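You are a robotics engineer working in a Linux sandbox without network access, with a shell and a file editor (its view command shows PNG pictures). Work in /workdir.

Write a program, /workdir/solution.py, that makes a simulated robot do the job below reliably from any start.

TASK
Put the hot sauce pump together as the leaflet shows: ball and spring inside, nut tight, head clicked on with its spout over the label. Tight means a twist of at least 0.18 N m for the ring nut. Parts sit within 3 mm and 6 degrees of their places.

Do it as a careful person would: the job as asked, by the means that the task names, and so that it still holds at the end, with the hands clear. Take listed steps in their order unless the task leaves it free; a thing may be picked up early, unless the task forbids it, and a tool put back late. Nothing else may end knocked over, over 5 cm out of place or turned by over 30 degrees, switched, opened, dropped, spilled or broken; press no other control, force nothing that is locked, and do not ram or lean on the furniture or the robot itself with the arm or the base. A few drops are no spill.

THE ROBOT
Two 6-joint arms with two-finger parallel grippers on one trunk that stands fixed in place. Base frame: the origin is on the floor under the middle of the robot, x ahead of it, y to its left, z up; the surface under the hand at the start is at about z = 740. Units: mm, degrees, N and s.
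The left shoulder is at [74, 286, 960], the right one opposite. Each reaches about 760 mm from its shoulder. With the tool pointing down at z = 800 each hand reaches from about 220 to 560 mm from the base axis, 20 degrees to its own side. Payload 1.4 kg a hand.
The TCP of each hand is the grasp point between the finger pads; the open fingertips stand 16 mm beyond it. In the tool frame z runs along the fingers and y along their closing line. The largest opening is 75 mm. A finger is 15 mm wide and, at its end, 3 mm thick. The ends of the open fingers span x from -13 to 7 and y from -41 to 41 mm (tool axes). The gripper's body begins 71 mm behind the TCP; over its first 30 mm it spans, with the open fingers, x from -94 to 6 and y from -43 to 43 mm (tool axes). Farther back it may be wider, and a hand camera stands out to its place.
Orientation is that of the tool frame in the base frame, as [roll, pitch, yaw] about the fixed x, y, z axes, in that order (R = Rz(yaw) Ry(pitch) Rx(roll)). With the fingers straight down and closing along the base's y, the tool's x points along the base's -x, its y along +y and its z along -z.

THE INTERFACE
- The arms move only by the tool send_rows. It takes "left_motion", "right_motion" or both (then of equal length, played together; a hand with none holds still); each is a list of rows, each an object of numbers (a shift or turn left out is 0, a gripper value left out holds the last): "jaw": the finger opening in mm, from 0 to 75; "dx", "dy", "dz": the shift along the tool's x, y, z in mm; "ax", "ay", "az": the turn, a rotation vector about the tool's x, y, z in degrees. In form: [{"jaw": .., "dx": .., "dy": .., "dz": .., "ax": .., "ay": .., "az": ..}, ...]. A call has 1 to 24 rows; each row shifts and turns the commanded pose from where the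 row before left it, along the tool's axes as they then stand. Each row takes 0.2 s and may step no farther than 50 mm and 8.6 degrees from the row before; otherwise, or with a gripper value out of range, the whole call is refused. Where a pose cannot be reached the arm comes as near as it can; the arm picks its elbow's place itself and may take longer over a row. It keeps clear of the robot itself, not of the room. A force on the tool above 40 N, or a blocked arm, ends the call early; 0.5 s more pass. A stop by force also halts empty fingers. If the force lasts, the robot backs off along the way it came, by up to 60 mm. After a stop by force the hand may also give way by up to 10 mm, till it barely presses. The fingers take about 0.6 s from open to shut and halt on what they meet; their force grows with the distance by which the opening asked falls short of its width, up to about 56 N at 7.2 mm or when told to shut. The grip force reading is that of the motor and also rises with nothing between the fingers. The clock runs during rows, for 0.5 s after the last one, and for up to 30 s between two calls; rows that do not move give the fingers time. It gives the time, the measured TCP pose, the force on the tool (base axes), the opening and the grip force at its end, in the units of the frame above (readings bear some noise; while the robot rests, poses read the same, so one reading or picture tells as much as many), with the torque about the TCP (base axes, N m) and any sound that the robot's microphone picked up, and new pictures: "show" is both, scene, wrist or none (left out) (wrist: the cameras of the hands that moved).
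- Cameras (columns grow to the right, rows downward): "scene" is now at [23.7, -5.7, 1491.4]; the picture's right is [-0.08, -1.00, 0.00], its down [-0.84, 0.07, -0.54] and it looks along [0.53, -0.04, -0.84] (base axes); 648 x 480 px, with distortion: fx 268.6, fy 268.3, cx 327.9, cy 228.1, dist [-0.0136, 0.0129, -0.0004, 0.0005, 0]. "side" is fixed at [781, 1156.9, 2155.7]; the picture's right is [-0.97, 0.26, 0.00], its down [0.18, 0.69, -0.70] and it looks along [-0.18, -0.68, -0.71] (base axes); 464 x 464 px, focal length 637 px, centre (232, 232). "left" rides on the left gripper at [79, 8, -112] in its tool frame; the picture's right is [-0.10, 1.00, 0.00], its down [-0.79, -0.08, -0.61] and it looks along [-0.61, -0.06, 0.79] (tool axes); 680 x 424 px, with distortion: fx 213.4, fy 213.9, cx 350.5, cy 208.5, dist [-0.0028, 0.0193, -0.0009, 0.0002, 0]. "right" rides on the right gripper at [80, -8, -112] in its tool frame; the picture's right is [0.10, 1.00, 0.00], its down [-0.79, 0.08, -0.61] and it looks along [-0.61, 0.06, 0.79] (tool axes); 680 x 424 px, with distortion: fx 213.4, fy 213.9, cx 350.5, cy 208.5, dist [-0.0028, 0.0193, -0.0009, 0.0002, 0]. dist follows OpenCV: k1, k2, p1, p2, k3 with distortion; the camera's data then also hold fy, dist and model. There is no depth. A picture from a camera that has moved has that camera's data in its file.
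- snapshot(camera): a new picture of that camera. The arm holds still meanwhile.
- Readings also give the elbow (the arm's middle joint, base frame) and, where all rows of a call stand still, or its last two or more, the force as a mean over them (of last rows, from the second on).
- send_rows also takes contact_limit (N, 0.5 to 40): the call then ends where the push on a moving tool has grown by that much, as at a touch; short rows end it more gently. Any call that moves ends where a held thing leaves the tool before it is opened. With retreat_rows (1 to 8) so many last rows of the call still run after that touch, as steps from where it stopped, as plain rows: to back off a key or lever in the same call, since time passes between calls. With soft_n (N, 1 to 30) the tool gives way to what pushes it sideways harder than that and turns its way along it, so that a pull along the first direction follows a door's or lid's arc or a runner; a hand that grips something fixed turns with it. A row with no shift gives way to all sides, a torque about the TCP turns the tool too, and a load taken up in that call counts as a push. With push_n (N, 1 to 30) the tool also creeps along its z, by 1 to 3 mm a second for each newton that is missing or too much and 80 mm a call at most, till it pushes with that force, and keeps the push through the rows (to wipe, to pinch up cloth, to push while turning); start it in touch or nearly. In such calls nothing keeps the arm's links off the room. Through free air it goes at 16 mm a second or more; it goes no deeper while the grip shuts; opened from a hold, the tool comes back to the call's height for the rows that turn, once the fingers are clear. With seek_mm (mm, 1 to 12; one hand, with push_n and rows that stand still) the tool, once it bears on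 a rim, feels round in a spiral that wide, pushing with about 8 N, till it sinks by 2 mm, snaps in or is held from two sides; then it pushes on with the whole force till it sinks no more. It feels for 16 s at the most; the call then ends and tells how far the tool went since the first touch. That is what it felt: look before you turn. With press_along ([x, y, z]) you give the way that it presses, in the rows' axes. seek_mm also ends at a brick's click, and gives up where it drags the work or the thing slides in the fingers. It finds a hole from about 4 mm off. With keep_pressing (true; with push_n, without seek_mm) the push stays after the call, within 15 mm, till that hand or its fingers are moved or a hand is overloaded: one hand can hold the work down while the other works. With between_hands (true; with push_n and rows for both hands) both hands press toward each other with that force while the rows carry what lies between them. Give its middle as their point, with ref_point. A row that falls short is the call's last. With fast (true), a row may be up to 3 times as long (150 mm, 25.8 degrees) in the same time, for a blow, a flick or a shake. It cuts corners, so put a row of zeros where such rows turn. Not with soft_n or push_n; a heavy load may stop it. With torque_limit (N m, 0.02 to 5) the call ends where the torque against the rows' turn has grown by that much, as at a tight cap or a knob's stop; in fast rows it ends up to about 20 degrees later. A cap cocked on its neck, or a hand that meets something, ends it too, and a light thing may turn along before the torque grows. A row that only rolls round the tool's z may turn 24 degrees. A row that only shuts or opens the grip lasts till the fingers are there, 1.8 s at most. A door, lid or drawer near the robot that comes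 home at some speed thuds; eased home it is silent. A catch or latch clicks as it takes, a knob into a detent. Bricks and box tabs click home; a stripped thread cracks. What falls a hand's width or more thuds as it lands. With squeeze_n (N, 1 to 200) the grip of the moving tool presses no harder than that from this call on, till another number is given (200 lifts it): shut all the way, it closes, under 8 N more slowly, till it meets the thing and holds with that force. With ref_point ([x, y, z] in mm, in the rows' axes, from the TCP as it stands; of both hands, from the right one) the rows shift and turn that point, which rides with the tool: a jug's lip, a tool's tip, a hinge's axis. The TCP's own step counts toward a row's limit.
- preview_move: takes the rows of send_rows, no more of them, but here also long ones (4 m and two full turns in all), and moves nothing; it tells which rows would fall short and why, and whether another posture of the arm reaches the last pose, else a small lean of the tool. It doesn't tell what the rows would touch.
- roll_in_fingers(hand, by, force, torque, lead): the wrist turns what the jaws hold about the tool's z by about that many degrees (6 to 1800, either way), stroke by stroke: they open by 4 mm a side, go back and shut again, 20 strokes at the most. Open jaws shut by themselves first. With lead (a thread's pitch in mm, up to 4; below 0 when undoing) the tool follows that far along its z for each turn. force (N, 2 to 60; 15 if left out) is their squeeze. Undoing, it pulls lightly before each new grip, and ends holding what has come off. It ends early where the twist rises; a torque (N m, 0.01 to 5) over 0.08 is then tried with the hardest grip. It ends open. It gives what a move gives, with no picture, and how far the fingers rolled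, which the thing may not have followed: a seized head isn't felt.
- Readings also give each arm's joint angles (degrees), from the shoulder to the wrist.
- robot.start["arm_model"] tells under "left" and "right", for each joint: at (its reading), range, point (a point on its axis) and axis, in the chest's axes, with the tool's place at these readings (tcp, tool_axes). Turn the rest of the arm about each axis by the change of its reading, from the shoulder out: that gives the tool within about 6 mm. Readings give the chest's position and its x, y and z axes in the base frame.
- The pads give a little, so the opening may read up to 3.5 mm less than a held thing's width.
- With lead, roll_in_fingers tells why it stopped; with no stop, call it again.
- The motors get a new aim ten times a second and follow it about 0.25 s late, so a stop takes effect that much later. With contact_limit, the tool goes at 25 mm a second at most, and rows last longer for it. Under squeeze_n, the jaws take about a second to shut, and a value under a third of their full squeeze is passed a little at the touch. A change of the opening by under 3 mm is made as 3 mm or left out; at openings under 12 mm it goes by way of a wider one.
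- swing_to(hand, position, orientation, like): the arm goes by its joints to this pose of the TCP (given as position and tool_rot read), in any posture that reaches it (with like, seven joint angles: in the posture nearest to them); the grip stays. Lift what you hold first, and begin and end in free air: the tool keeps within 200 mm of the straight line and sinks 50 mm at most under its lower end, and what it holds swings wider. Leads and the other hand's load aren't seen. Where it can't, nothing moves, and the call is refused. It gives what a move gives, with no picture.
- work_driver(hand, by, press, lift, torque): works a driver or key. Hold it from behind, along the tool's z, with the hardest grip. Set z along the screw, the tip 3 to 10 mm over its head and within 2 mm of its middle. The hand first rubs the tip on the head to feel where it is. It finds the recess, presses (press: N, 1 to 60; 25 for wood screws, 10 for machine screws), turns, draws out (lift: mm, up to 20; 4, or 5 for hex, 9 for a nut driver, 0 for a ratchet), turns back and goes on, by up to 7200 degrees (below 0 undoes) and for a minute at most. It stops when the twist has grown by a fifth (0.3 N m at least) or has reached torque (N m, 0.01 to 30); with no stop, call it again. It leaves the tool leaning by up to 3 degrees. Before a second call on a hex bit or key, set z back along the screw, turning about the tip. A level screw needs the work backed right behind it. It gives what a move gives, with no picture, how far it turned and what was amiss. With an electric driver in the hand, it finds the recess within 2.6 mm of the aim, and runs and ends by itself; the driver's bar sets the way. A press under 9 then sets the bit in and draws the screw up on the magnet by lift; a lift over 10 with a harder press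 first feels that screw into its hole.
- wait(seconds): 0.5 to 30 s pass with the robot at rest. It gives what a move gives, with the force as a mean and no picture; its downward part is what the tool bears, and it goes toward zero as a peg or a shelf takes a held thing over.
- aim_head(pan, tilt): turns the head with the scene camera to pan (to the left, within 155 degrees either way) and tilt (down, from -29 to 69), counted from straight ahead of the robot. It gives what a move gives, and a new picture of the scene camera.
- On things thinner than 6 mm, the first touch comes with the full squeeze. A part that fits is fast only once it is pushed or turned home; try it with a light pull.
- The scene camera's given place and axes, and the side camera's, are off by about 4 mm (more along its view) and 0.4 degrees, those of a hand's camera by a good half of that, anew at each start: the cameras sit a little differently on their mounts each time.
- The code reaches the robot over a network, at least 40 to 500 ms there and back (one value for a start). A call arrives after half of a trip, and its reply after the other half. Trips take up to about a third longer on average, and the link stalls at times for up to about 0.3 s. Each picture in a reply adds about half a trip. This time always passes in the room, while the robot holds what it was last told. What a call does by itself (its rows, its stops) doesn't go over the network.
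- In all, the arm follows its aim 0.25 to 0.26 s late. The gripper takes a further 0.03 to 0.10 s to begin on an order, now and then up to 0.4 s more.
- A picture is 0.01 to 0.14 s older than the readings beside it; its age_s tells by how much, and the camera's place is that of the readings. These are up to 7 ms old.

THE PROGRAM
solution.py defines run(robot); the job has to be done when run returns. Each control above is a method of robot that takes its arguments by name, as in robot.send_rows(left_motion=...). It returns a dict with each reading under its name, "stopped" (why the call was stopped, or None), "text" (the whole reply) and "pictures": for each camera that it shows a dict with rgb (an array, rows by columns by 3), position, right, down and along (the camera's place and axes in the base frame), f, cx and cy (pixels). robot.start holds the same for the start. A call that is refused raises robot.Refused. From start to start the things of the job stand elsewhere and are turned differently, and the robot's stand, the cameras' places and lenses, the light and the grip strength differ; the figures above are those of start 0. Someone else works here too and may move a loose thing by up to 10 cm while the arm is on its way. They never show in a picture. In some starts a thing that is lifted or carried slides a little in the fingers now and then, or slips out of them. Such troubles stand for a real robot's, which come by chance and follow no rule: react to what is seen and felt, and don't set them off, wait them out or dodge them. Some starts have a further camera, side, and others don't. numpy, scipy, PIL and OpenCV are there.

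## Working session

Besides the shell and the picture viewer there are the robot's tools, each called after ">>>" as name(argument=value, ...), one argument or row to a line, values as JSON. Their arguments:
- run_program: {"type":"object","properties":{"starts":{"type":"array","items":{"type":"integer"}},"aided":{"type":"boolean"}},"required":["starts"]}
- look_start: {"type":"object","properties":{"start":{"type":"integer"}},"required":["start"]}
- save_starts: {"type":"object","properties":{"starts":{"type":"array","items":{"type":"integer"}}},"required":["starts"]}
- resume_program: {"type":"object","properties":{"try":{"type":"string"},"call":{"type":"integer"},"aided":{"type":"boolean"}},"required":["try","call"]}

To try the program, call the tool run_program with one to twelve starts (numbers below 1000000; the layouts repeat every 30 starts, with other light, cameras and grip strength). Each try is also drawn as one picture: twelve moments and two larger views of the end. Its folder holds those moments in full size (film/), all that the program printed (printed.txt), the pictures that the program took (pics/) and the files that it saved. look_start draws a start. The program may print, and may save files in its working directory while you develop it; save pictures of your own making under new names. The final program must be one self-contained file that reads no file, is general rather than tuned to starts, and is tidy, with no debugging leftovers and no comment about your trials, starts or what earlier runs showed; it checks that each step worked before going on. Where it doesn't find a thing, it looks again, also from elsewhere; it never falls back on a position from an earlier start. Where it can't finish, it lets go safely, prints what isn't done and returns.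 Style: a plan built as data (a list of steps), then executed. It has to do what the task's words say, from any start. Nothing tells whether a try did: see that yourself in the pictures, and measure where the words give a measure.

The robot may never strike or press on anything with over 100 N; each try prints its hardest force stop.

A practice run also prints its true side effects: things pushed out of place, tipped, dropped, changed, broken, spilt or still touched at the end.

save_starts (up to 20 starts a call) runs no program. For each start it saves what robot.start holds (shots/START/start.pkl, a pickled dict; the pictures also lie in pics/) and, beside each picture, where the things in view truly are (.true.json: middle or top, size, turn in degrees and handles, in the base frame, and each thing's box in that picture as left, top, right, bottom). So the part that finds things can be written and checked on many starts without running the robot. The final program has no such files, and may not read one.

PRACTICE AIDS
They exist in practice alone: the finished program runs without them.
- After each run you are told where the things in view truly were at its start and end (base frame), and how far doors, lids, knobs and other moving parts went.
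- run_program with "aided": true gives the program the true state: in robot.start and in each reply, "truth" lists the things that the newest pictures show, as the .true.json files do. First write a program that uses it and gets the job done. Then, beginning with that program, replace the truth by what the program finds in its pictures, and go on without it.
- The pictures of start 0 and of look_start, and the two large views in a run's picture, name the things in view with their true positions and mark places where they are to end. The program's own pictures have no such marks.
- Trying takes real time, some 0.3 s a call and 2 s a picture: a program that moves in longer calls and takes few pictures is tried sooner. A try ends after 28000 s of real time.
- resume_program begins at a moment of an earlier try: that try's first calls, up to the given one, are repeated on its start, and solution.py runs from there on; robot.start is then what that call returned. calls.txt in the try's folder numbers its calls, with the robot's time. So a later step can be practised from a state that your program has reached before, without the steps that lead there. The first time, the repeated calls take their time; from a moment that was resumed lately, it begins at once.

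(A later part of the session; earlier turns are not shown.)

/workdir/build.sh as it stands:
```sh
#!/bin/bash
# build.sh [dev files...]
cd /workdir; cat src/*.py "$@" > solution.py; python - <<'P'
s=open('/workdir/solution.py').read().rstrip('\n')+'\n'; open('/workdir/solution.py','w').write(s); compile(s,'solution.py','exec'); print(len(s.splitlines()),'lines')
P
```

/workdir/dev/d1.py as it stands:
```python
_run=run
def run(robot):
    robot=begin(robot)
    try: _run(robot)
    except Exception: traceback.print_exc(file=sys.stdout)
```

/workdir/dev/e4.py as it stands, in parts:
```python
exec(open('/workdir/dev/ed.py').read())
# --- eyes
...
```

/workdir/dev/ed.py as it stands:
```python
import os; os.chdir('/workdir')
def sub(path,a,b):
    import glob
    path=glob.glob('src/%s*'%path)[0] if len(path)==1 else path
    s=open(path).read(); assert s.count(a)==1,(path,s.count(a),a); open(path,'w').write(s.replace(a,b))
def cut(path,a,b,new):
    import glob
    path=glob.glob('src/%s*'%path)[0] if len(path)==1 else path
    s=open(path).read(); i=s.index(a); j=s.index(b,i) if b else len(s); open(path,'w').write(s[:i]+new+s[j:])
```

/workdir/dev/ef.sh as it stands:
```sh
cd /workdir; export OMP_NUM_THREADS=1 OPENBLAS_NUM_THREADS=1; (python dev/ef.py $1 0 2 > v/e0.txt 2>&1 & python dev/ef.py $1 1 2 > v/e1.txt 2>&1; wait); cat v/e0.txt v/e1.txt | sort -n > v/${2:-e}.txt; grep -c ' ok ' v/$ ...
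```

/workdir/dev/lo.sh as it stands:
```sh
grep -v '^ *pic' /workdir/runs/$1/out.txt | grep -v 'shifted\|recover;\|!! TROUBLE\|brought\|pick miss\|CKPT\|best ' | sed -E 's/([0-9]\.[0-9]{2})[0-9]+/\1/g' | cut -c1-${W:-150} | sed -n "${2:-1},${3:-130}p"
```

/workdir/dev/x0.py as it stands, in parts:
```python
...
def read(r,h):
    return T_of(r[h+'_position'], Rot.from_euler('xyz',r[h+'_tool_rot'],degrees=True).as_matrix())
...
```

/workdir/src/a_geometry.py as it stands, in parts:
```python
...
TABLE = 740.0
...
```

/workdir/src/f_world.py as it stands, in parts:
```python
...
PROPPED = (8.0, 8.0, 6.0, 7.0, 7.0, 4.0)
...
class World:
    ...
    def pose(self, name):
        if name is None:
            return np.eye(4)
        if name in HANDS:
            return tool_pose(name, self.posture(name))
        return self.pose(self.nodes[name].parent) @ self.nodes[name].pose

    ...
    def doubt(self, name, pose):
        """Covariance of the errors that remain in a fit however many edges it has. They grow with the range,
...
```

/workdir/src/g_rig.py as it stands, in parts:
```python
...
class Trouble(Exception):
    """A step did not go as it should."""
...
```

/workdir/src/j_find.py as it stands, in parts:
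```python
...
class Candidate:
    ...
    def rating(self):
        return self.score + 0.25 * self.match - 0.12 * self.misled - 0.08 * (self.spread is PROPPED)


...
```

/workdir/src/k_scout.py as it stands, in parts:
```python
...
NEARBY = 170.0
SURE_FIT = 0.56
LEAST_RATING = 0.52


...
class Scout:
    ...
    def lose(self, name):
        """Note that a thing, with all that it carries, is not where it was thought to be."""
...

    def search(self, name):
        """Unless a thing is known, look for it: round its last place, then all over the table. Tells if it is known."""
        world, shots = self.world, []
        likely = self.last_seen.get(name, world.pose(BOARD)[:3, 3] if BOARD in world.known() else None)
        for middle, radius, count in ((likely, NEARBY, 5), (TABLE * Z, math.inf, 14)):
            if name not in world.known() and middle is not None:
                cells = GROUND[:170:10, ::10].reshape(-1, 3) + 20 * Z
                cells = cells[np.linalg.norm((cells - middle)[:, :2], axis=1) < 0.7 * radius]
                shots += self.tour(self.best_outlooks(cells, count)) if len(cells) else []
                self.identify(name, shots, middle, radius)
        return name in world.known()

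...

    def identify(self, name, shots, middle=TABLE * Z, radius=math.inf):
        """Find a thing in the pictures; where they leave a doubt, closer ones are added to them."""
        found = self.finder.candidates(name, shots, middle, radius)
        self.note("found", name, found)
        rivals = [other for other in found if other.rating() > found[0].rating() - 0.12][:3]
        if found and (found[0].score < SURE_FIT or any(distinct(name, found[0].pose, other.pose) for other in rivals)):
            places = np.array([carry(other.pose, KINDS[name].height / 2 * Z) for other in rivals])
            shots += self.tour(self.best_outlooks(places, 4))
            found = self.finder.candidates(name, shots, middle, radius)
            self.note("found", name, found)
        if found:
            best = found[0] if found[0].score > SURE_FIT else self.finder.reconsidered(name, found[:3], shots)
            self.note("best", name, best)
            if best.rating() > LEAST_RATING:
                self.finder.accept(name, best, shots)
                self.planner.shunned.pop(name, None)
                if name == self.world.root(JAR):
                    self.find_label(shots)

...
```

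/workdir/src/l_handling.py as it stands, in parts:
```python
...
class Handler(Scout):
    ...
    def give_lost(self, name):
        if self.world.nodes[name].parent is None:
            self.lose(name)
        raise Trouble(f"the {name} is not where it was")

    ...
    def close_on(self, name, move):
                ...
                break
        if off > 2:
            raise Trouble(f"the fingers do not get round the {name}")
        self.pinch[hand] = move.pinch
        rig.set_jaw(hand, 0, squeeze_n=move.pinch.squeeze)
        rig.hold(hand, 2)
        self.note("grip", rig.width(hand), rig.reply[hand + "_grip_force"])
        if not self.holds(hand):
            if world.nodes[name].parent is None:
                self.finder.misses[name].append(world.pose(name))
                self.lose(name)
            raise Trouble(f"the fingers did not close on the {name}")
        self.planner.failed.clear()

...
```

```bash
cd /workdir && ls v/*.txt | head -30; grep " ok " v/e.txt | grep -E "spring|ball" | cut -c1-130 | head -70; grep -h "best spring\|best ball" runs/0[23]*/out.txt | sed 's/.*best //' | awk '{print $1,$5}' | sort | uniq -c | head -40
```

```text
v/base.txt
v/e.txt
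v/e0.txt
v/e1.txt
v/f.txt
v/f1.txt
v/f1s.txt
v/f2.txt
v/fall.txt
v/m.txt
v/m0.txt
v/m1.txt
v/p0.txt
v/p1.txt
3 ok  026:32 ball n5 tilt 6 0s [*0.53 0.87]
4 ok  026:32 ball n5 tilt 13 0s [*0.55 0.89] [0.37 0.00]
5 ok  026:32 ball n5 tilt 20 0s [*0.53 0.88]
6 ok  026:32 ball n5 tilt 20 0s [*0.55 0.89]
15 ok  026:42 spring n5 tilt 90 1s [*0.89 0.81L] [*0.89 0.80L] [0.65 0.32] [*0.73 0.21L]
16 ok  026:42 spring n9 tilt 90 1s [*0.91 0.80L] [*0.91 0.80L] [0.68 0.40] [*0.76 0.23L]
18 ok  027:41 spring n5 tilt 90 1s [*0.72 0.59L] [*0.72 0.59L] [0.59 0.32] [*0.70 0.27L]
19 ok  027:41 spring n9 tilt 90 1s [*0.71 0.57L] [*0.71 0.56L] [0.58 0.34] [*0.66 0.28L]
25 ok  029:44 spring n5 tilt 90 1s [*0.84 0.71L] [*0.84 0.70L] [*0.73 0.33L] [*0.73 0.31L]
26 ok  029:44 spring n9 tilt 90 1s [*0.84 0.74L] [*0.84 0.71L] [*0.74 0.31L] [0.60 0.34]
27 ok  029:44 spring n5 tilt 90 1s [*0.84 0.70L] [*0.84 0.70L] [*0.72 0.31L] [0.60 0.30]
28 ok  029:44 spring n9 tilt 90 1s [*0.84 0.76L] [*0.84 0.71L] [0.59 0.35] [*0.68 0.22L]
29 ok  029:44 spring n5 tilt 90 1s [*0.85 0.70L] [*0.85 0.69L] [*0.74 0.29L] [0.57 0.30]
30 ok  029:44 spring n9 tilt 90 1s [*0.82 0.75L] [*0.82 0.69L] [0.60 0.32] [*0.72 0.10L]
31 ok  029:44 spring n5 tilt 90 1s [*0.84 0.72L] [*0.84 0.71L] [*0.73 0.32L] [*0.73 0.32L]
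32 ok  029:44 spring n9 tilt 90 1s [*0.81 0.76L] [*0.81 0.68L] [0.59 0.37] [*0.66 0.25L]
33 ok  029:44 spring n5 tilt 90 1s [*0.86 0.69L] [*0.86 0.69L] [*0.74 0.30L] [*0.74 0.30L]
34 ok  029:44 spring n9 tilt 90 1s [*0.81 0.73L] [*0.81 0.69L] [0.60 0.35] [*0.71 0.07L]
35 ok  029:44 spring n5 tilt 90 1s [*0.85 0.70L] [*0.85 0.69L] [*0.73 0.30L] [*0.73 0.30L]
36 ok  029:44 spring n9 tilt 90 1s [*0.81 0.74L] [*0.81 0.70L] [0.59 0.34] [*0.71 0.30L]
47 ok  031:82 spring n5 tilt 90 5s [*0.81 0.48L] [*0.81 0.41L] [*0.81 0.40L] [0.49 0.24]
48 ok  031:82 spring n9 tilt 90 5s [*0.77 0.52L] [*0.77 0.52L] [*0.77 0.48L] [0.55 0.27]
49 ok  031:82 spring n5 tilt 90 1s [*0.77 0.57L] [*0.77 0.55L] [0.57 0.36] [*0.68 0.30L]
50 ok  031:82 spring n9 tilt 90 5s [*0.78 0.52L] [*0.78 0.46L] [*0.78 0.42L] [0.59 0.32]
88 ok  033:77 spring n5 tilt 10 3s [*0.43 0.75P11] [0.43 0.49] [0.48 0.45L] [0.48 0.45L]
89 ok  033:77 spring n9 tilt 10 4s [*0.43 0.77P10] [0.46 0.42L] [0.46 0.40L] [0.43 0.34]
90 ok  033:77 spring n5 tilt 10 3s [*0.41 0.73P11] [0.41 0.45] [0.47 0.38L] [0.43 0.39L]
91 ok  033:77 spring n9 tilt 10 4s [*0.39 0.73P10] [0.39 0.47] [0.46 0.42L] [0.46 0.42L]
92 ok  033:77 ball n5 tilt 107 0s [*0.67 0.71]
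93 ok  033:77 ball n5 tilt 104 0s [*0.64 0.75]
94 ok  033:77 ball n5 tilt 105 0s [*0.63 0.70]
112 ok  033:83 spring n5 tilt 90 1s [*0.73 0.73L] [*0.73 0.72L] [*0.67 0.34L] [*0.67 0.34L]
113 ok  033:83 spring n9 tilt 90 1s [*0.79 0.76L] [*0.79 0.75L] [*0.73 0.32L] [*0.73 0.23L]
114 ok  033:83 spring n5 tilt 90 3s [*0.77 0.52L] [*0.77 0.50L] [*0.77 0.48L] [*0.58 0.27L]
115 ok  033:83 spring n9 tilt 90 4s [*0.74 0.42L] [*0.74 0.37L] [*0.74 0.37L] [0.56 0.22]
116 ok  033:83 spring n5 tilt 90 3s [*0.74 0.42L] [*0.74 0.42L] [*0.74 0.40L] [0.55 0.27]
117 ok  033:83 spring n9 tilt 90 4s [*0.73 0.39L] [*0.73 0.38L] [*0.73 0.36L] [0.59 0.28]
118 ok  033:83 ball n5 tilt 4 0s [*0.74 0.80] [0.77 0.59] [0.56 0.47]
139 ok  033:87 spring n5 tilt 90 1s [*0.83 0.64L] [*0.83 0.64L] [*0.69 0.32L] [*0.67 0.31L]
140 ok  033:87 spring n9 tilt 90 1s [*0.85 0.65L] [*0.85 0.65L] [*0.72 0.27L] [*0.72 0.27L]
141 ok  033:87 spring n5 tilt 90 1s [*0.85 0.62L] [*0.85 0.62L] [*0.69 0.27L] [0.53 0.29]
142 ok  033:87 spring n9 tilt 90 1s [*0.89 0.68L] [*0.88 0.66L] [*0.71 0.28L] [0.56 0.30]
143 ok  033:87 spring n5 tilt 90 1s [*0.85 0.66L] [*0.85 0.66L] [0.72 0.41] [0.61 0.40]
144 ok  033:87 spring n9 tilt 90 1s [*0.90 0.66L] [*0.90 0.64L] [*0.73 0.31L] [*0.65 0.25L]
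169 ok  033:88 spring n5 tilt 0 1s [*0.79 0.76] [0.64 0.36L] [0.64 0.35L] [0.65 0.35L]
170 ok  033:88 spring n5 tilt 0 1s [*0.79 0.76] [0.64 0.36L] [0.64 0.36L] [0.63 0.34L]
171 ok  033:88 spring n5 tilt 90 3s [*0.76 0.48L] [*0.76 0.48L] [*0.76 0.48L] [0.45 0.31]
172 ok  033:88 spring n9 tilt 90 4s [*0.80 0.47L] [*0.80 0.47L] [*0.80 0.46L] [0.55 0.37]
173 ok  033:88 ball n5 tilt 19 0s [*0.64 0.81]
174 ok  033:88 ball n5 tilt 19 0s [*0.65 0.83]
175 ok  033:88 ball n5 tilt 159 0s [*0.56 0.74] [0.46 0.36]
      1 ball m0.67
      1 ball m0.78
      1 spring m0.15
      2 spring m0.16
      1 spring m0.17
      1 spring m0.31
      1 spring m0.32
      1 spring m0.38
      1 spring m0.39
      1 spring m0.73
      1 spring m0.74
```

```bash
cd /workdir && grep " ok " v/e.txt | awk '{m=$9; sub("\\[\\*","",m); print $4, m}' | sort -k1,1 -k2,2n | awk '{if (c[$1]++<4) printf "%s %s; ", $1,$2}'; echo; cat dev/fall.sh; head -c 1500 v/fall.txt; echo; grep -h "best " runs/0[23]*/out.txt | sed 's/.*best //' | awk '{print $1,$5,$6}' | sort -k1,1 -k2,2 | awk '{if (c[$1]++<4) printf "%s %s %s; ", $1,$2,$3}'
```

```text
ball 0.53; ball 0.53; ball 0.55; ball 0.55; barrel 0.37; barrel 0.57; barrel 0.61; barrel 0.63; collar 0.66; collar 0.67; collar 0.69; collar 0.70; head 0.61; head 0.67; head 0.67; head 0.67; jar 0.27; jar 0.27; jar 0.27; jar 0.28; lid 0.38; lid 0.42; lid 0.42; lid 0.43; nut 0.47; nut 0.48; nut 0.49; nut 0.81; plunger 0.50; plunger 0.52; plunger 0.57; plunger 0.63; spring 0.39; spring 0.41; spring 0.43; spring 0.43; 
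cd /workdir; S=${S:-"0 1 2 3 4 5 6 7 8 9 10 11 12 13 14 15 020:4 020:0"}; echo $S | tr ' ' '\n' | OMP_NUM_THREADS=1 xargs -P2 -I{} python dev/fd.py {} "$@" > v/f.txt 2>&1; sort -s -k1,1V v/f.txt | cut -c1-${W:-170}
0    ?? board   [0.76 0.55] [0.76 0.47] [0.55 0.26] [0.56 0.15]
0    ?? nut   [*0.68 0.69] [*0.68 0.58I] [*0.52 0.29L] [*0.50 0.25L] [*0.51 0.22L] [*0.51 0.21L]
2    ?? board   [*0.89 0.59] [*0.89 0.49] [*0.58 0.17]
2    ?? nut   [*0.86 0.74] [*0.86 0.63I] [*0.64 0.32L] [*0.67 0.28L] [*0.64 0.22L] [*0.66 0.22L]
2    ?? spring   [*0.52 0.63] [*0.39 0.57L] [0.40 0.49] [*0.40 0.46L] [*0.39 0.46L] [*0.40 0.45L] [0.47 0.22] [0.33 0.14] [0.34 0.13] [0.33 0.13]
3    ?? nut   [*0.77 0.72] [*0.77 0.61I] [*0.57 0.31L] [*0.60 0.26L] [*0.58 0.26L] [*0.55 0.25L]
3    ?? spring   [*0.59 0.61] [*0.67 0.48L] [*0.67 0.47L] [*0.59 0.29L] [*0.59 0.29L] [0.41 0.29]
4    ?? board   [*0.84 0.53] [*0.85 0.47] [*0.62 0.27] [*0.63 0.25]
4    label vote 0.13
5    ?? board   [*0.73 0.50] [*0.73 0.44] [*0.52 0.23] [*0.51 0.16]
5    ?? nut   [*0.87 0.72] [*0.87 0.61I] [*0.68 0.30L] [*0.66 0.29L] [*0.66 0.21L] [*0.66 0.21L]
6    ?? board   [*0.84 0.55] [*0.85 0.47] [0.61 0.24] [0.61 0.22]
6    ?? nut   [*0.80 0.76] [*0.80 0.65I] [*0.63 0.37L] [*0.60 0.34L] [*0.60 0.28L] [*0.60 0.27L]
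7    ?? board   [*0.76 0.61] [*0.77 0.50] [0.58 0.27] [0.58 0.25]
7    ?? nut   [*0.76 0.74] [*0.76 0.66I] [*0.58 0.46L] [*0.60 0.42L] [*0.59 0.37L] [*0.61 0.30L]
7    ?? spring   [*0.64 0.65] [*0.79 0.60L] [*0.79 0.59L] [*0.64 0.33L] [*0.64 0.33L] [0.49 0.29]
8    ?? board   [*0.84 0.59] [*0.87 0.50] [0.65 0.24] [0.65 0.19]
9    ?? board   [*0.85 0.60] [*0.85 0.48] [0.61 0.26] [0.62 0.23]
9    ?? nut   [*0.88 0.68] [*0.88 0.
ball m0.67 s0.69); ball m0.78 s0.70); barrel m0.74 s0.74; barrel m0.74 s0.75; barrel m0.75 s0.73; barrel m0.77 s0.69; collar m0.65 s0.76); collar m0.65 s0.85); head m0.54 s0.81; head m0.63 s0.80); head m0.63 s0.81); head m0.68 s0.84); lid m0.61 s0.62; nut m0.72 s0.51; nut m0.89 s0.70; plunger m0.52 s0.64; plunger m0.54 s0.62; plunger m0.76 s0.56; spring m0.15 s0.64; spring m0.16 s0.63; spring m0.16 s0.70; spring m0.17 s0.53; 
```

```bash
cd /workdir && python - <<'E'
exec(open('/workdir/dev/ed.py').read())
sub('j','''        return self.score + 0.25 * self.match - 0.12 * self.misled - 0.08 * (self.spread is PROPPED)''',
'''        doubts = 0.12 * self.misled + 0.08 * (self.spread is PROPPED)
        return self.score * min(self.match / 0.27, 1) + 0.25 * self.match - doubts''')
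sub('k','''LEAST_RATING = 0.52
''','''GOOD_RATING = 0.62
LEAST_RATING = 0.52
''')
sub('k','''        for middle, radius, count in ((likely, NEARBY, 5), (TABLE * Z, math.inf, 14)):''',
'''        for middle, radius, count, least in ((likely, NEARBY, 5, GOOD_RATING), (TABLE * Z, math.inf, 14, LEAST_RATING)):''')
sub('k','''                self.identify(name, shots, middle, radius)''','''                self.identify(name, shots, middle, radius, least)''')
sub('k','''    def identify(self, name, shots, middle=TABLE * Z, radius=math.inf):''','''    def identify(self, name, shots, middle=TABLE * Z, radius=math.inf, least=LEAST_RATING):''')
sub('k','''            if best.rating() > LEAST_RATING:''','''            if best.rating() > least:''')
sub('k','''        if found and (found[0].score < SURE_FIT or any(''','''        if found and (found[0].score < SURE_FIT or any(''')
sub('k','''    def search(self, name):''','''    def doubt(self, name):
        """Note that a thing could not be taken where it seemed to be."""
        if self.world.nodes[name].parent is None:
            self.finder.misses[name].append(self.world.pose(name))
            self.lose(name)

    def search(self, name):''')
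sub('l','''            if world.nodes[name].parent is None:
                self.finder.misses[name].append(world.pose(name))
                self.lose(name)
            raise Trouble(f"the fingers did not close on the {name}")''','''            self.doubt(name)
            raise Trouble(f"the fingers did not close on the {name}")''')
sub('l','''            self.lose(name)
            raise Trouble(f"neither hand can move the {name}")''','''            self.doubt(name)
            raise Trouble(f"neither hand can move the {name}")''')
E
grep -n "def forget" -A14 src/f_world.py; grep -n "def standing" -A6 src/f_world.py;  bash dev/ef.sh all e2
```

```text
83:    def forget(self, name):
84-        self.nodes[name].parent = self.nodes[name].pose = None
85-
86-    def adopt(self, other):
87-        self.nodes, self.cov, self.error = other.nodes, other.cov, other.error
88-
89-    def arm_moved(self, hand, joints, shaken=False, drift=0.008):
90-        travel = np.abs(joints - self.joints.get(hand, joints))
91-        kept = np.r_[np.ones(6), np.exp(-(travel + 2.0 * shaken) / 0.4)]
92-        slot = self.nodes[hand].slot
93-        self.joints[hand] = joints
94-        self.error[hand] *= kept
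95-        self.cov[slot, :] *= kept[:, None]
96-        self.cov[:, slot] *= kept
97-        play = np.sqrt(JOINT_PLAY ** 2 * (1 - kept[6:] ** 2) + 0.02 ** 2)
40:    def standing(self):
41-        return [name for name in self.known() if self.root(name) not in HANDS]
42-
43-    def held_by(self, hand):
44-        return next((name for name in self.known() if self.nodes[name].parent == hand), None)
45-
46-    def root(self, name):
166
0 BAD 026:31 nut n5 tilt 0 5s [0.49 0.48L] [0.49 0.48L] [0.48 0.37L] [0.34 0.33I]
1 BAD 026:31 nut n9 tilt 0 15s [0.42 0.32LP104] [0.43 0.21L] [0.29 0.22I] [0.42 0.19L]
42 BAD 029:54 plunger n5 tilt 95 12s [0.71 0.49L] [0.71 0.44L] [*0.76 0.32L] [0.31 0.24]
51 BAD 031:82 head n5 tilt 0 4s [0.64 0.80] [0.48 0.44] [0.63 0.38I] [0.48 0.23I]
54 BAD 031:86 nut n5 tilt 0 11s [0.40 0.28L] [0.40 0.28L] [0.35 0.22I] [0.38 0.21L]
55 BAD 031:86 nut n9 tilt 0 21s [0.25 0.23I] [0.25 0.24I] [0.25 0.22I] [0.45 0.14L]
56 BAD 032:82 head n5 tilt 0 3s [0.64 0.79] [0.48 0.44] [0.63 0.37I] [0.49 0.23I]
57 BAD 032:82 head n5 tilt 177 4s [0.58 0.81I] [0.45 0.81I] [0.41 0.48I] [0.39 0.46]
145 BAD 033:87 ball n5 tilt 0 0s [0.61 0.23] [0.61 0.23] [0.59 0.00]
146 BAD 033:87 ball n5 tilt 0 0s 
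```

```bash
cd /workdir && mkdir -p bak/11 && cp src/* bak/11/ && ./build.sh dev/hook.py dev/hook2.py dev/d1.py && df -h /workdir | tail -1 && du -sh runs
```

```text
2722 lines
/dev/vda        252G   17G   65G  20% /
14G	runs
```

>>> run_program(
  starts=[117,118,106,109,110,111],
  aided=true,
)

```text
start 117: the program ran to its end; ended at 3335 s after 1001 calls; force stops 10, the hardest at 46 N; side effects: none; picture: runs/040_start117/film.png
truly, at the start (base frame, mm): steel sauce jar middle [552.0, -27.0, 796.0], turned 48.0 degrees; pump lid middle [265.0, -24.0, 755.0], turned 163.0 degrees; pump barrel middle [331.0, -269.0, 792.0], turned -152.0 degrees; valve ball middle [513.0, -320.0, 761.0], turned 39.0 degrees; pump spring middle [507.0, -419.0, 760.0], turned -133.0 degrees; pump plunger middle [428.0, -395.0, 780.0], turned 26.0 degrees; portion collar middle [412.0, 77.0, 747.0], turned -157.0 degrees; ring nut middle [613.0, -169.0, 750.0], turned 68.0 degrees; spout head middle [418.0, 336.0, 754.0], turned -148.0 degrees; drying board middle [469.0, -259.0, 762.0], turned -109.0 degrees
truly, at the end (base frame, mm): steel sauce jar middle [326.0, -62.0, 796.0], turned 49.0 degrees; pump lid middle [350.0, -54.0, 861.0], turned -41.0 degrees; pump barrel middle [355.0, -48.0, 828.0], turned -36.0 degrees; pump spring middle [354.0, -49.0, 827.0], turned -5.0 degrees; pump plunger middle [345.0, -59.0, 886.0], turned 154.0 degrees; portion collar middle [319.0, -105.0, 850.0], turned 35.0 degrees; ring nut middle [348.0, -56.0, 872.0], turned -146.0 degrees; spout head middle [397.0, -464.0, 754.0], turned 62.0 degrees; drying board middle [469.0, -259.0, 762.0], turned -109.0 degrees

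start 118: the program ran to its end; ended at 1191 s after 353 calls; force stops 0; side effects: none; picture: runs/040_start118/film.png
truly, at the start (base frame, mm): steel sauce jar middle [520.0, -145.0, 796.0], turned -95.0 degrees; pump lid middle [503.0, 11.0, 755.0], turned 79.0 degrees; pump barrel middle [516.0, -541.0, 792.0], turned 145.0 degrees; valve ball middle [337.0, -170.0, 747.0], turned -32.0 degrees; pump spring middle [454.0, -326.0, 774.0], turned -40.0 degrees; pump plunger middle [550.0, -436.0, 780.0], turned -6.0 degrees; portion collar middle [522.0, 168.0, 747.0], turned 70.0 degrees; ring nut middle [248.0, -265.0, 750.0], turned 123.0 degrees; spout head middle [398.0, 194.0, 754.0], turned 87.0 degrees; drying board middle [470.0, -318.0, 762.0], turned -95.0 degrees
truly, at the end (base frame, mm): steel sauce jar middle [300.0, -60.0, 796.0], turned -97.0 degrees; pump lid middle [299.0, -60.0, 860.0], turned 82.0 degrees; portion collar middle [299.0, -60.0, 889.0], turned 21.0 degrees; ring nut middle [299.0, -60.0, 871.0], turned 86.0 degrees; spout head middle [257.0, -53.0, 927.0], turned -99.0 degrees; drying board middle [470.0, -318.0, 762.0], turned -95.0 degrees; red tape gun middle [329.0, 759.0, 769.0], turned 10.0 degrees

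start 106: the program ran to its end; ended at 3250 s after 801 calls; force stops 0; side effects: none; picture: runs/040_start106/film.png
truly, at the start (base frame, mm): steel sauce jar middle [545.0, -61.0, 796.0], turned -127.0 degrees; pump lid middle [251.0, 128.0, 755.0], turned -169.0 degrees; pump barrel middle [387.0, -275.0, 806.0], turned -151.0 degrees; valve ball middle [533.0, -462.0, 747.0], turned 128.0 degrees; pump spring middle [361.0, -153.0, 751.0], turned -131.0 degrees; pump plunger middle [474.0, -411.0, 780.0], turned 27.0 degrees; portion collar middle [378.0, -101.0, 747.0], turned 77.0 degrees; ring nut middle [601.0, -218.0, 750.0], turned 152.0 degrees; spout head middle [498.0, 198.0, 754.0], turned 86.0 degrees; drying board middle [395.0, -268.0, 762.0], turned -62.0 degrees
truly, at the end (base frame, mm): steel sauce jar middle [314.0, 47.0, 796.0], turned -127.0 degrees; pump lid middle [300.0, 14.0, 865.0], turned -78.0 degrees; portion collar middle [300.0, 16.0, 894.0], turned 115.0 degrees; ring nut middle [300.0, 15.0, 876.0], turned -125.0 degrees; spout head middle [340.0, 25.0, 931.0], turned 100.0 degrees; drying board middle [395.0, -268.0, 762.0], turned -62.0 degrees

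start 109: the program ran to its end; ended at 1210 s after 366 calls; force stops 0; side effects: none; picture: runs/040_start109/film.png
truly, at the start (base frame, mm): steel sauce jar middle [462.0, -58.0, 796.0], turned -95.0 degrees; pump lid middle [571.0, 221.0, 755.0], turned 179.0 degrees; pump barrel middle [346.0, -160.0, 792.0], turned -114.0 degrees; valve ball middle [439.0, -467.0, 747.0], turned 95.0 degrees; pump spring middle [465.0, -419.0, 760.0], turned -110.0 degrees; pump plunger middle [392.0, -438.0, 780.0], turned 112.0 degrees; portion collar middle [343.0, 32.0, 747.0], turned 43.0 degrees; ring nut middle [218.0, -191.0, 750.0], turned 3.0 degrees; spout head middle [598.0, -40.0, 754.0], turned 8.0 degrees; drying board middle [470.0, -280.0, 762.0], turned -90.0 degrees
truly, at the end (base frame, mm): steel sauce jar middle [309.0, -38.0, 796.0], turned -93.0 degrees; pump lid middle [309.0, -37.0, 860.0], turned 87.0 degrees; pump plunger middle [309.0, -37.0, 885.0], turned -172.0 degrees; portion collar middle [308.0, -37.0, 889.0], turned -176.0 degrees; ring nut middle [309.0, -37.0, 871.0], turned -4.0 degrees; spout head middle [266.0, -35.0, 927.0], turned -93.0 degrees; drying board middle [470.0, -280.0, 762.0], turned -90.0 degrees

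start 110: the program ran to its end; ended at 1373 s after 424 calls; force stops 0; side effects: none; picture: runs/040_start110/film.png
truly, at the start (base frame, mm): steel sauce jar middle [584.0, 60.0, 796.0], turned 46.0 degrees; pump lid middle [478.0, 280.0, 755.0], turned -78.0 degrees; pump barrel middle [417.0, -25.0, 792.0], turned -5.0 degrees; valve ball middle [401.0, -106.0, 747.0], turned 136.0 degrees; pump spring middle [423.0, -268.0, 760.0], turned 147.0 degrees; pump plunger middle [629.0, -195.0, 780.0], turned 26.0 degrees; portion collar middle [435.0, 102.0, 747.0], turned 42.0 degrees; ring nut middle [580.0, -340.0, 750.0], turned -124.0 degrees; spout head middle [695.0, 237.0, 754.0], turned 15.0 degrees; drying board middle [550.0, -160.0, 762.0], turned -113.0 degrees
truly, at the end (base frame, mm): steel sauce jar middle [338.0, 99.0, 796.0], turned 44.0 degrees; pump lid middle [338.0, 99.0, 860.0], turned -136.0 degrees; pump plunger middle [339.0, 99.0, 885.0], turned -166.0 degrees; portion collar middle [338.0, 99.0, 889.0], turned -79.0 degrees; ring nut middle [338.0, 99.0, 871.0], turned -74.0 degrees; spout head middle [368.0, 68.0, 927.0], turned 44.0 degrees

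start 111: the program ran to its end; ended at 1521 s after 368 calls; force stops 0; side effects: none; picture: runs/040_start111/film.png
truly, at the start (base frame, mm): steel sauce jar middle [573.0, 64.0, 796.0], turned -10.0 degrees; pump lid middle [553.0, 256.0, 755.0], turned -120.0 degrees; pump barrel middle [562.0, -56.0, 792.0], turned -89.0 degrees; valve ball middle [335.0, -67.0, 747.0], turned 76.0 degrees; pump spring middle [471.0, -331.0, 760.0], turned 40.0 degrees; pump plunger middle [376.0, -200.0, 780.0], turned -45.0 degrees; portion collar middle [383.0, 136.0, 747.0], turned -4.0 degrees; ring nut middle [288.0, -311.0, 750.0], turned 162.0 degrees; spout head middle [399.0, 398.0, 754.0], turned -85.0 degrees; drying board middle [470.0, -130.0, 762.0], turned -90.0 degrees
truly, at the end (base frame, mm): steel sauce jar middle [325.0, 56.0, 796.0], turned -16.0 degrees; pump lid middle [325.0, 56.0, 860.0], turned -16.0 degrees; portion collar middle [324.0, 56.0, 889.0], turned -9.0 degrees; ring nut middle [325.0, 56.0, 871.0], turned -101.0 degrees; spout head middle [312.0, 15.0, 926.0], turned -16.0 degrees
```

```bash
cd /workdir; W=200 bash dev/lo.sh 040_start106 | head -150
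```

```text
===== find the parts
  [22 59s] found lid [(253 129 739 m0.42 s0.68), (265 120 740 m0.28 s0.27), (268 132 740 m0.30 s0.06)]
  [22 59s] found board [(397 -268 739 m0.81 s0.55), (398 -267 739 m0.81 s0.49), (388 -246 740 m0.54 s0.27), (397 -246 740 m0.54 s0.25)]
  [26 81s] found board [(398 -266 739 m0.77 s0.55), (399 -264 739 m0.77 s0.44)]
  [26 81s] found jar [(546 -57 739 m0.54 s0.64)]
  [26 81s] label vote -0.39
  [26 81s] found nut [(606 -215 740 m0.85 s0.74), (600 -216 760 m0.85 s0.60 I), (611 -213 765 m0.63 s0.33 L), (609 -213 765 m0.62 s0.33 L), (598 -199 765 m0.66 s0.25 L), (597 -226 765 m0.65 s0.23 L)]
  [26 81s] found head [(456 204 740 m0.79 s0.80), (459 204 769 m0.52 s0.44 I), (460 204 769 m0.40 s0.26 I), (459 212 769 m0.37 s0.24 I), (462 209 769 m0.34 s0.24 I)]
  [26 81s] found collar [(379 -100 739 m0.70 s0.68), (384 -103 751 m0.67 s0.39 L), (369 -96 751 m0.67 s0.38 L), (382 -97 751 m0.62 s0.39 L), (372 -107 751 m0.62 s0.38 L)]
  [26 81s] found barrel [(390 -273 754 m0.51 s0.75), (151 214 754 m0.45 s0.23 L), (298 -202 754 m0.40 s0.22 L), (481 -414 740 m0.68 s0.15), (462 -395 754 m0.47 s0.20 L), (355 -144 740 m0.46 s0.16), (5
  [26 81s] found plunger [(480 -411 739 m0.57 s0.67), (480 -411 753 m0.46 s0.31 L), (383 -172 753 m0.42 s0.31 L), (344 -135 753 m0.43 s0.29 L), (355 -144 740 m0.48 s0.23), (492 -430 753 m0.44 s0.18 L)
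  [26 81s] found spring [(348 -139 751 m0.77 s0.81 L), (378 -165 751 m0.77 s0.80 L), (513 -453 739 m0.61 s0.34), (353 -151 739 m0.52 s0.32), (363 -176 751 m0.64 s0.28 L), (341 -149 751 m0.68 s0.27 L)]
  [36 144s] found spring [(378 -166 751 m0.83 s0.76 L), (348 -140 751 m0.83 s0.73 L), (503 -455 739 m0.60 s0.38), (365 -155 740 m0.57 s0.34), (383 -147 751 m0.66 s0.26 L), (344 -153 751 m0.71 s0.25 L)
  [36 144s] found ball [(536 -463 739 m0.71 s0.77)]
  TRUTH lid [251, 128] z[740, 770] yaw-169.0 tilt0
     | board [395, -268] z[740, 784] yaw-62.0 tilt0
     | jar [545, -61] z[740, 853] yaw-127.0 tilt0
     | leaflet [808, -12] z[740, 1005] yaw-98.0 tilt0
     | nut [601, -218] z[740, 761] yaw152.0 tilt0
     | head [498, 198] z[740, 769] yaw86.0 tilt0
     | collar [378, -101] z[740, 754] yaw77.0 tilt0
     | barrel [387, -275] z[754, 858] yaw-151.0 tilt0
     | plunger [474, -411] z[740, 821] yaw27.0 tilt0
     | spring [361, -153] z[740, 763] yaw-131.0 tilt90
     | ball [533, -462] z[740, 754] yaw128.0 tilt0 cpu 43
  FOUND lid [252. 129.] | board [ 399. -269.] | jar [551. -58.] | leaflet [712.   6.] | nut [ 607. -218.] | head [458. 205.] | collar [ 380. -101.] | barrel [ 392. -278.] | plunger [ 480. -413.] | spr
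===== bring the jar within reach
  [36 144s] jar path [[550.67, -58.17], [310.67, 46.82]] ['lid', 'spring']
  [36 144s] relay lid left 15.41 [370. 300.] 0.0
  [46 177s] grip 40.1 60.3
   after pick lid [251, 128] z[772, 802] yaw-169.0 tilt0
  [52 197s] set down [-0.03  0.09  0.18 -0.12 -0.03  0.22]
   after set_down lid [368, 296] z[740, 770] yaw-120.0 tilt0
  [55 204s] jar path [[550.37, -57.29], [310.37, 47.70]] ['spring']
  [55 204s] relay spring right 33.29 [ 370. -450.] 56.0
  [68 244s] grip 23.0 28.6
   after pick spring [361, -152] z[774, 797] yaw-131.0 tilt90
  [75 273s] set down [ 1.38 -1.49  1.27 -0.27 -0.32 -0.26]
   after set_down spring [369, -450] z[740, 780] yaw30.0 tilt0
  [78 280s] jar path [[549.62, -58.41], [309.62, 46.58]] []
  [78 280s] drag right 6.13 [ 24.76 -73.5  109.38] 14.99 [309.62  46.59]
  [87 307s] grip 4.0 60.1
  [88 311s] dragged [-17.95   8.69   0.72   1.6    3.21  -0.65] [0. 0. 0.] [12.4, -1.0, 1.5]
  [89 314s] dragged [-3.14  3.19  0.29  0.42 -0.09  0.05] [-17.95   8.69   0.72] [10.9, -2.9, 0.8]
  [90 317s] dragged [ 0.91 -0.73 -0.36 -0.43 -0.68  0.07] [-21.09  11.88   1.02] [11.2, -3.9, 0.8]
  [91 320s] dragged [-0.88 -2.65 -1.1  -0.41 -0.37 -0.58] [-20.17  11.15   0.65] [12.3, -2.1, 1.1]
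  [92 324s] dragged [-0.81 -1.59 -1.   -0.4  -0.44  0.46] [-21.05   8.49  -0.45] [10.5, -3.4, 2.0]
  [93 327s] dragged [-2.05 -0.96 -1.93 -0.48 -0.29 -0.95] [-21.85   6.9   -1.45] [12.2, -1.5, 1.6]
   after drag_jar jar [314, 45] z[740, 853] yaw-127.0 tilt0
  [97 337s] jar path [[316.17, 46.27], [316.17, 46.27]] []
  TRUTH jar [314, 45] z[740, 853] yaw-127.0 tilt0 cpu 9
===== put the lid on the jar
  [97 337s] fit lid left 15.65 0.0
  [109 372s] grip 41.0 60.8
   after pick lid [368, 296] z[773, 803] yaw-121.0 tilt0
  [121 415s] confirm lid True 0.72 [-0.12  0.37  2.1  -0.13  0.28 -0.29]
  TRUTH lid [314, 44] z[845, 875] yaw-127.0 tilt0 | jar [314, 45] z[740, 853] yaw-127.0 tilt0 cpu 3
===== put the barrel into the lid
  [121 415s] fit barrel right 17.21 20.00
  [131 444s] grip 37.8 36.0
   after pick barrel [385, -274] z[796, 901] yaw-151.0 tilt0
  [149 517s] confirm barrel True 0.77 [ 0.11  0.54  0.85  0.27 -0.1   0.01]
  TRUTH barrel [313, 45] z[774, 878] yaw-100.0 tilt0 | jar [314, 45] z[740, 853] yaw-127.0 tilt0 cpu 5
===== drop the ball into the barrel
  [149 517s] fit ball right 19.05 10.0
  [158 548s] grip 12.6 19.2
   after pick ball [532, -462] z[770, 787] yaw129.0 tilt12
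   SOUND ['heard: thud']
  [171 593s] inside ball 0.67 103.17
  [171 593s] confirm ball True None [-0.77 -0.73 -0.    0.05 -0.01  0.35]
  TRUTH ball [312, 44] z[784, 802] yaw-158.0 tilt13 | jar [314, 45] z[740, 853] yaw-127.0 tilt0 cpu 3
===== put the spring into the barrel
  [171 593s] fit spring right 15.95 10.0
  [181 626s] grip 23.2 26.5
   after pick spring [369, -452] z[777, 817] yaw30.0 tilt0
  [196 680s] inside spring 0.63 81.79
  [196 680s] confirm spring True None [-0.81 -0.06 -0.    0.02  0.    0.28]
  TRUTH spring [313, 43] z[805, 845] yaw109.0 tilt0 | jar [314, 45] z[740, 853] yaw-127.0 tilt0 cpu 3
===== put the plunger into the barrel
  [196 680s] fit plunger right 17.09 20.0
  [205 709s] grip 12.8 38.9
   after pick plunger [473, -411] z[774, 856] yaw28.0 tilt0
  [221 768s] confirm plunger True 0.54 [-0.37 -0.92 -0.72 -0.03  0.55  0.06]
  TRUTH plunger [313, 44] z[845, 926] yaw101.0 tilt0 | jar [314, 45] z[740, 853] yaw-127.0 tilt0 cpu 4
===== set the ring nut on the neck
  [221 768s] fit nut right 20.43 20.0
  [229 792s] grip 49.0 41.4
   after pick nut [600, -219] z[769, 790] yaw152.0 tilt1
  [260 921s] confirm nut True 0.29 [ 0.19  0.27  0.    0.   -0.   -0.  ]
  TRUTH nut [313, 45] z[870, 891] yaw-165.0 tilt0 | jar [314, 45] z[740, 853] yaw-127.0 tilt0 | plunger [313, 45] z[845, 926] yaw101.0 tilt0 cpu 7
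===== tighten the ring nut
  [271 984s] rolled 200.0 23.33 
  [277 1018s] rolled 200.0 21.66 
  [283 1061s] rolled 200.0 20.00 
  [289 1093s] rolled 200.0 18.33 
  [295 1135s] rolled 200.0 16.66 
  [305 1193s] rolled 200.0 15.00 
tighten the ring nut: the lid is not where it was
  [322 1246s] found lid [(315 51 845 m0.46 s0.42), (334 69 844 m0.45 s0.19), (319 33 844 m0.42 s0.19), (340 66 844 m0.53 s0.11)]
  [331 1282s] found lid [(315 51 845 m0.48 s0.45), (334 69 844 m0.51 s0.16), (337 63 844 m0.56 s0.08), (328 54 844 m0.41 s0.12)]
  [341 1333s] label vote 0.03
   STOPPED roll_in_fingers the grip shut on nothing
  [353 1418s] rolled 141.0 14.82 
tighten the ring nut: the lid is not where it was
  [369 1468s] found lid [(319 54 844 m0.45 s0.22), (334 36 844 m0.42 s0.14), (319 33 844 m0.42 s0.13), (325 39 844 m0.42 s0.09)]
  [378 1507s] found lid [(291 47 845 m0.47 s0.34), (331 33 844 m0.42 s0.16), (325 51 844 m0.40 s0.10), (325 75 844 m0.31 s0.11)]
  [397 1578s] found lid [(316 51 844 m0.49 s0.22), (325 33 844 m0.45 s0.18), (316 39 844 m0.45 s0.09)]
  [406 1615s] found lid [(309 50 844 m0.48 s0.22), (328 30 844 m0.41 s0.18), (328 63 844 m0.36 s0.12), (319 39 844 m0.41 s0.09)]
tighten the ring nut: the lid is nowhere to be seen
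  [419 1677s] found lid [(289 47 845 m0.46 s0.30), (319 33 844 m0.44 s0.22), (331 33 844 m0.44 s0.17), (322 36 844 m0.43 s0.10)]
  [427 1710s] found lid [(289 47 845 m0.47 s0.30), (322 33 844 m0.45 s0.23), (328 30 844 m0.47 s0.17), (319 36 844 m0.44 s0.10)]
  [446 1780s] found lid [(325 33 844 m0.48 s0.24), (313 51 844 m0.48 s0.20), (316 72 844 m0.32 s0.16), (319 39 844 m0.44 s0.09)]
  [455 1814s] found lid [(322 33 844 m0.48 s0.25), (313 51 844 m0.51 s0.23), (319 45 844 m0.46 s0.10)]
tighten the ring nut: the lid is nowhere to be seen
  [469 1878s] found lid [(319 33 844 m0.44 s0.22), (316 54 844 m0.47 s0.20), (331 30 844 m0.45 s0.17), (319 39 844 m0.42 s0.10)]
  [478 1914s] found lid [(312 23 844 m0.43 s0.29), (312 43 844 m0.50 s0.18), (328 33 844 m0.45 s0.17), (319 48 844 m0.43 s0.10)]
  [497 1986s] found lid [(322 33 844 m0.47 s0.23), (313 51 844 m0.50 s0.16), (316 69 844 m0.33 s0.15), (319 39 844 m0.44 s0.09)]
  [506 2021s] found lid [(316 30 844 m0.47 s0.27), (313 51 844 m0.53 s0.16), (322 30 844 m0.45 s0.10), (319 45 844 m0.46 s0.09)]
  [506 2021s] label vote -0.25
  [518 2094s] rolled 200.0 14.33 
tighten the ring nut: the lid is not where it was
  [535 2144s] found lid [(298 36 845 m0.55 s0.52), (310 45 844 m0.51 s0.24), (313 30 844 m0.49 s0.21), (321 20 845 m0.50 s0.20)]
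  [543 2177s] found lid [(297 37 845 m0.51 s0.51), (321 22 844 m0.50 s0.27), (316 27 844 m0.47 s0.22), (319 42 844 m0.51 s0.19)]
  [550 2216s] label vote -0.12
  [560 2264s] rolled 200.0 14.33 
tighten the ring nut: the lid is not where it was
  [577 2314s] found lid [(308 26 845 m0.56 s0.46), (316 27 844 m0.50 s0.13), (319 48 844 m0.51 s0.11), (319 42 844 m0.46 s0.11)]
  [585 2347s] found lid [(308 25 845 m0.57 s0.39), (327 3 844 m0.44 s0.29), (325 39 844 m0.47 s0.17), (328 12 844 m0.49 s0.12)]
  [595 2396s] label vote 0.16
   STOPPED roll_in_fingers the twist at the wrist rose to the torque asked for
```

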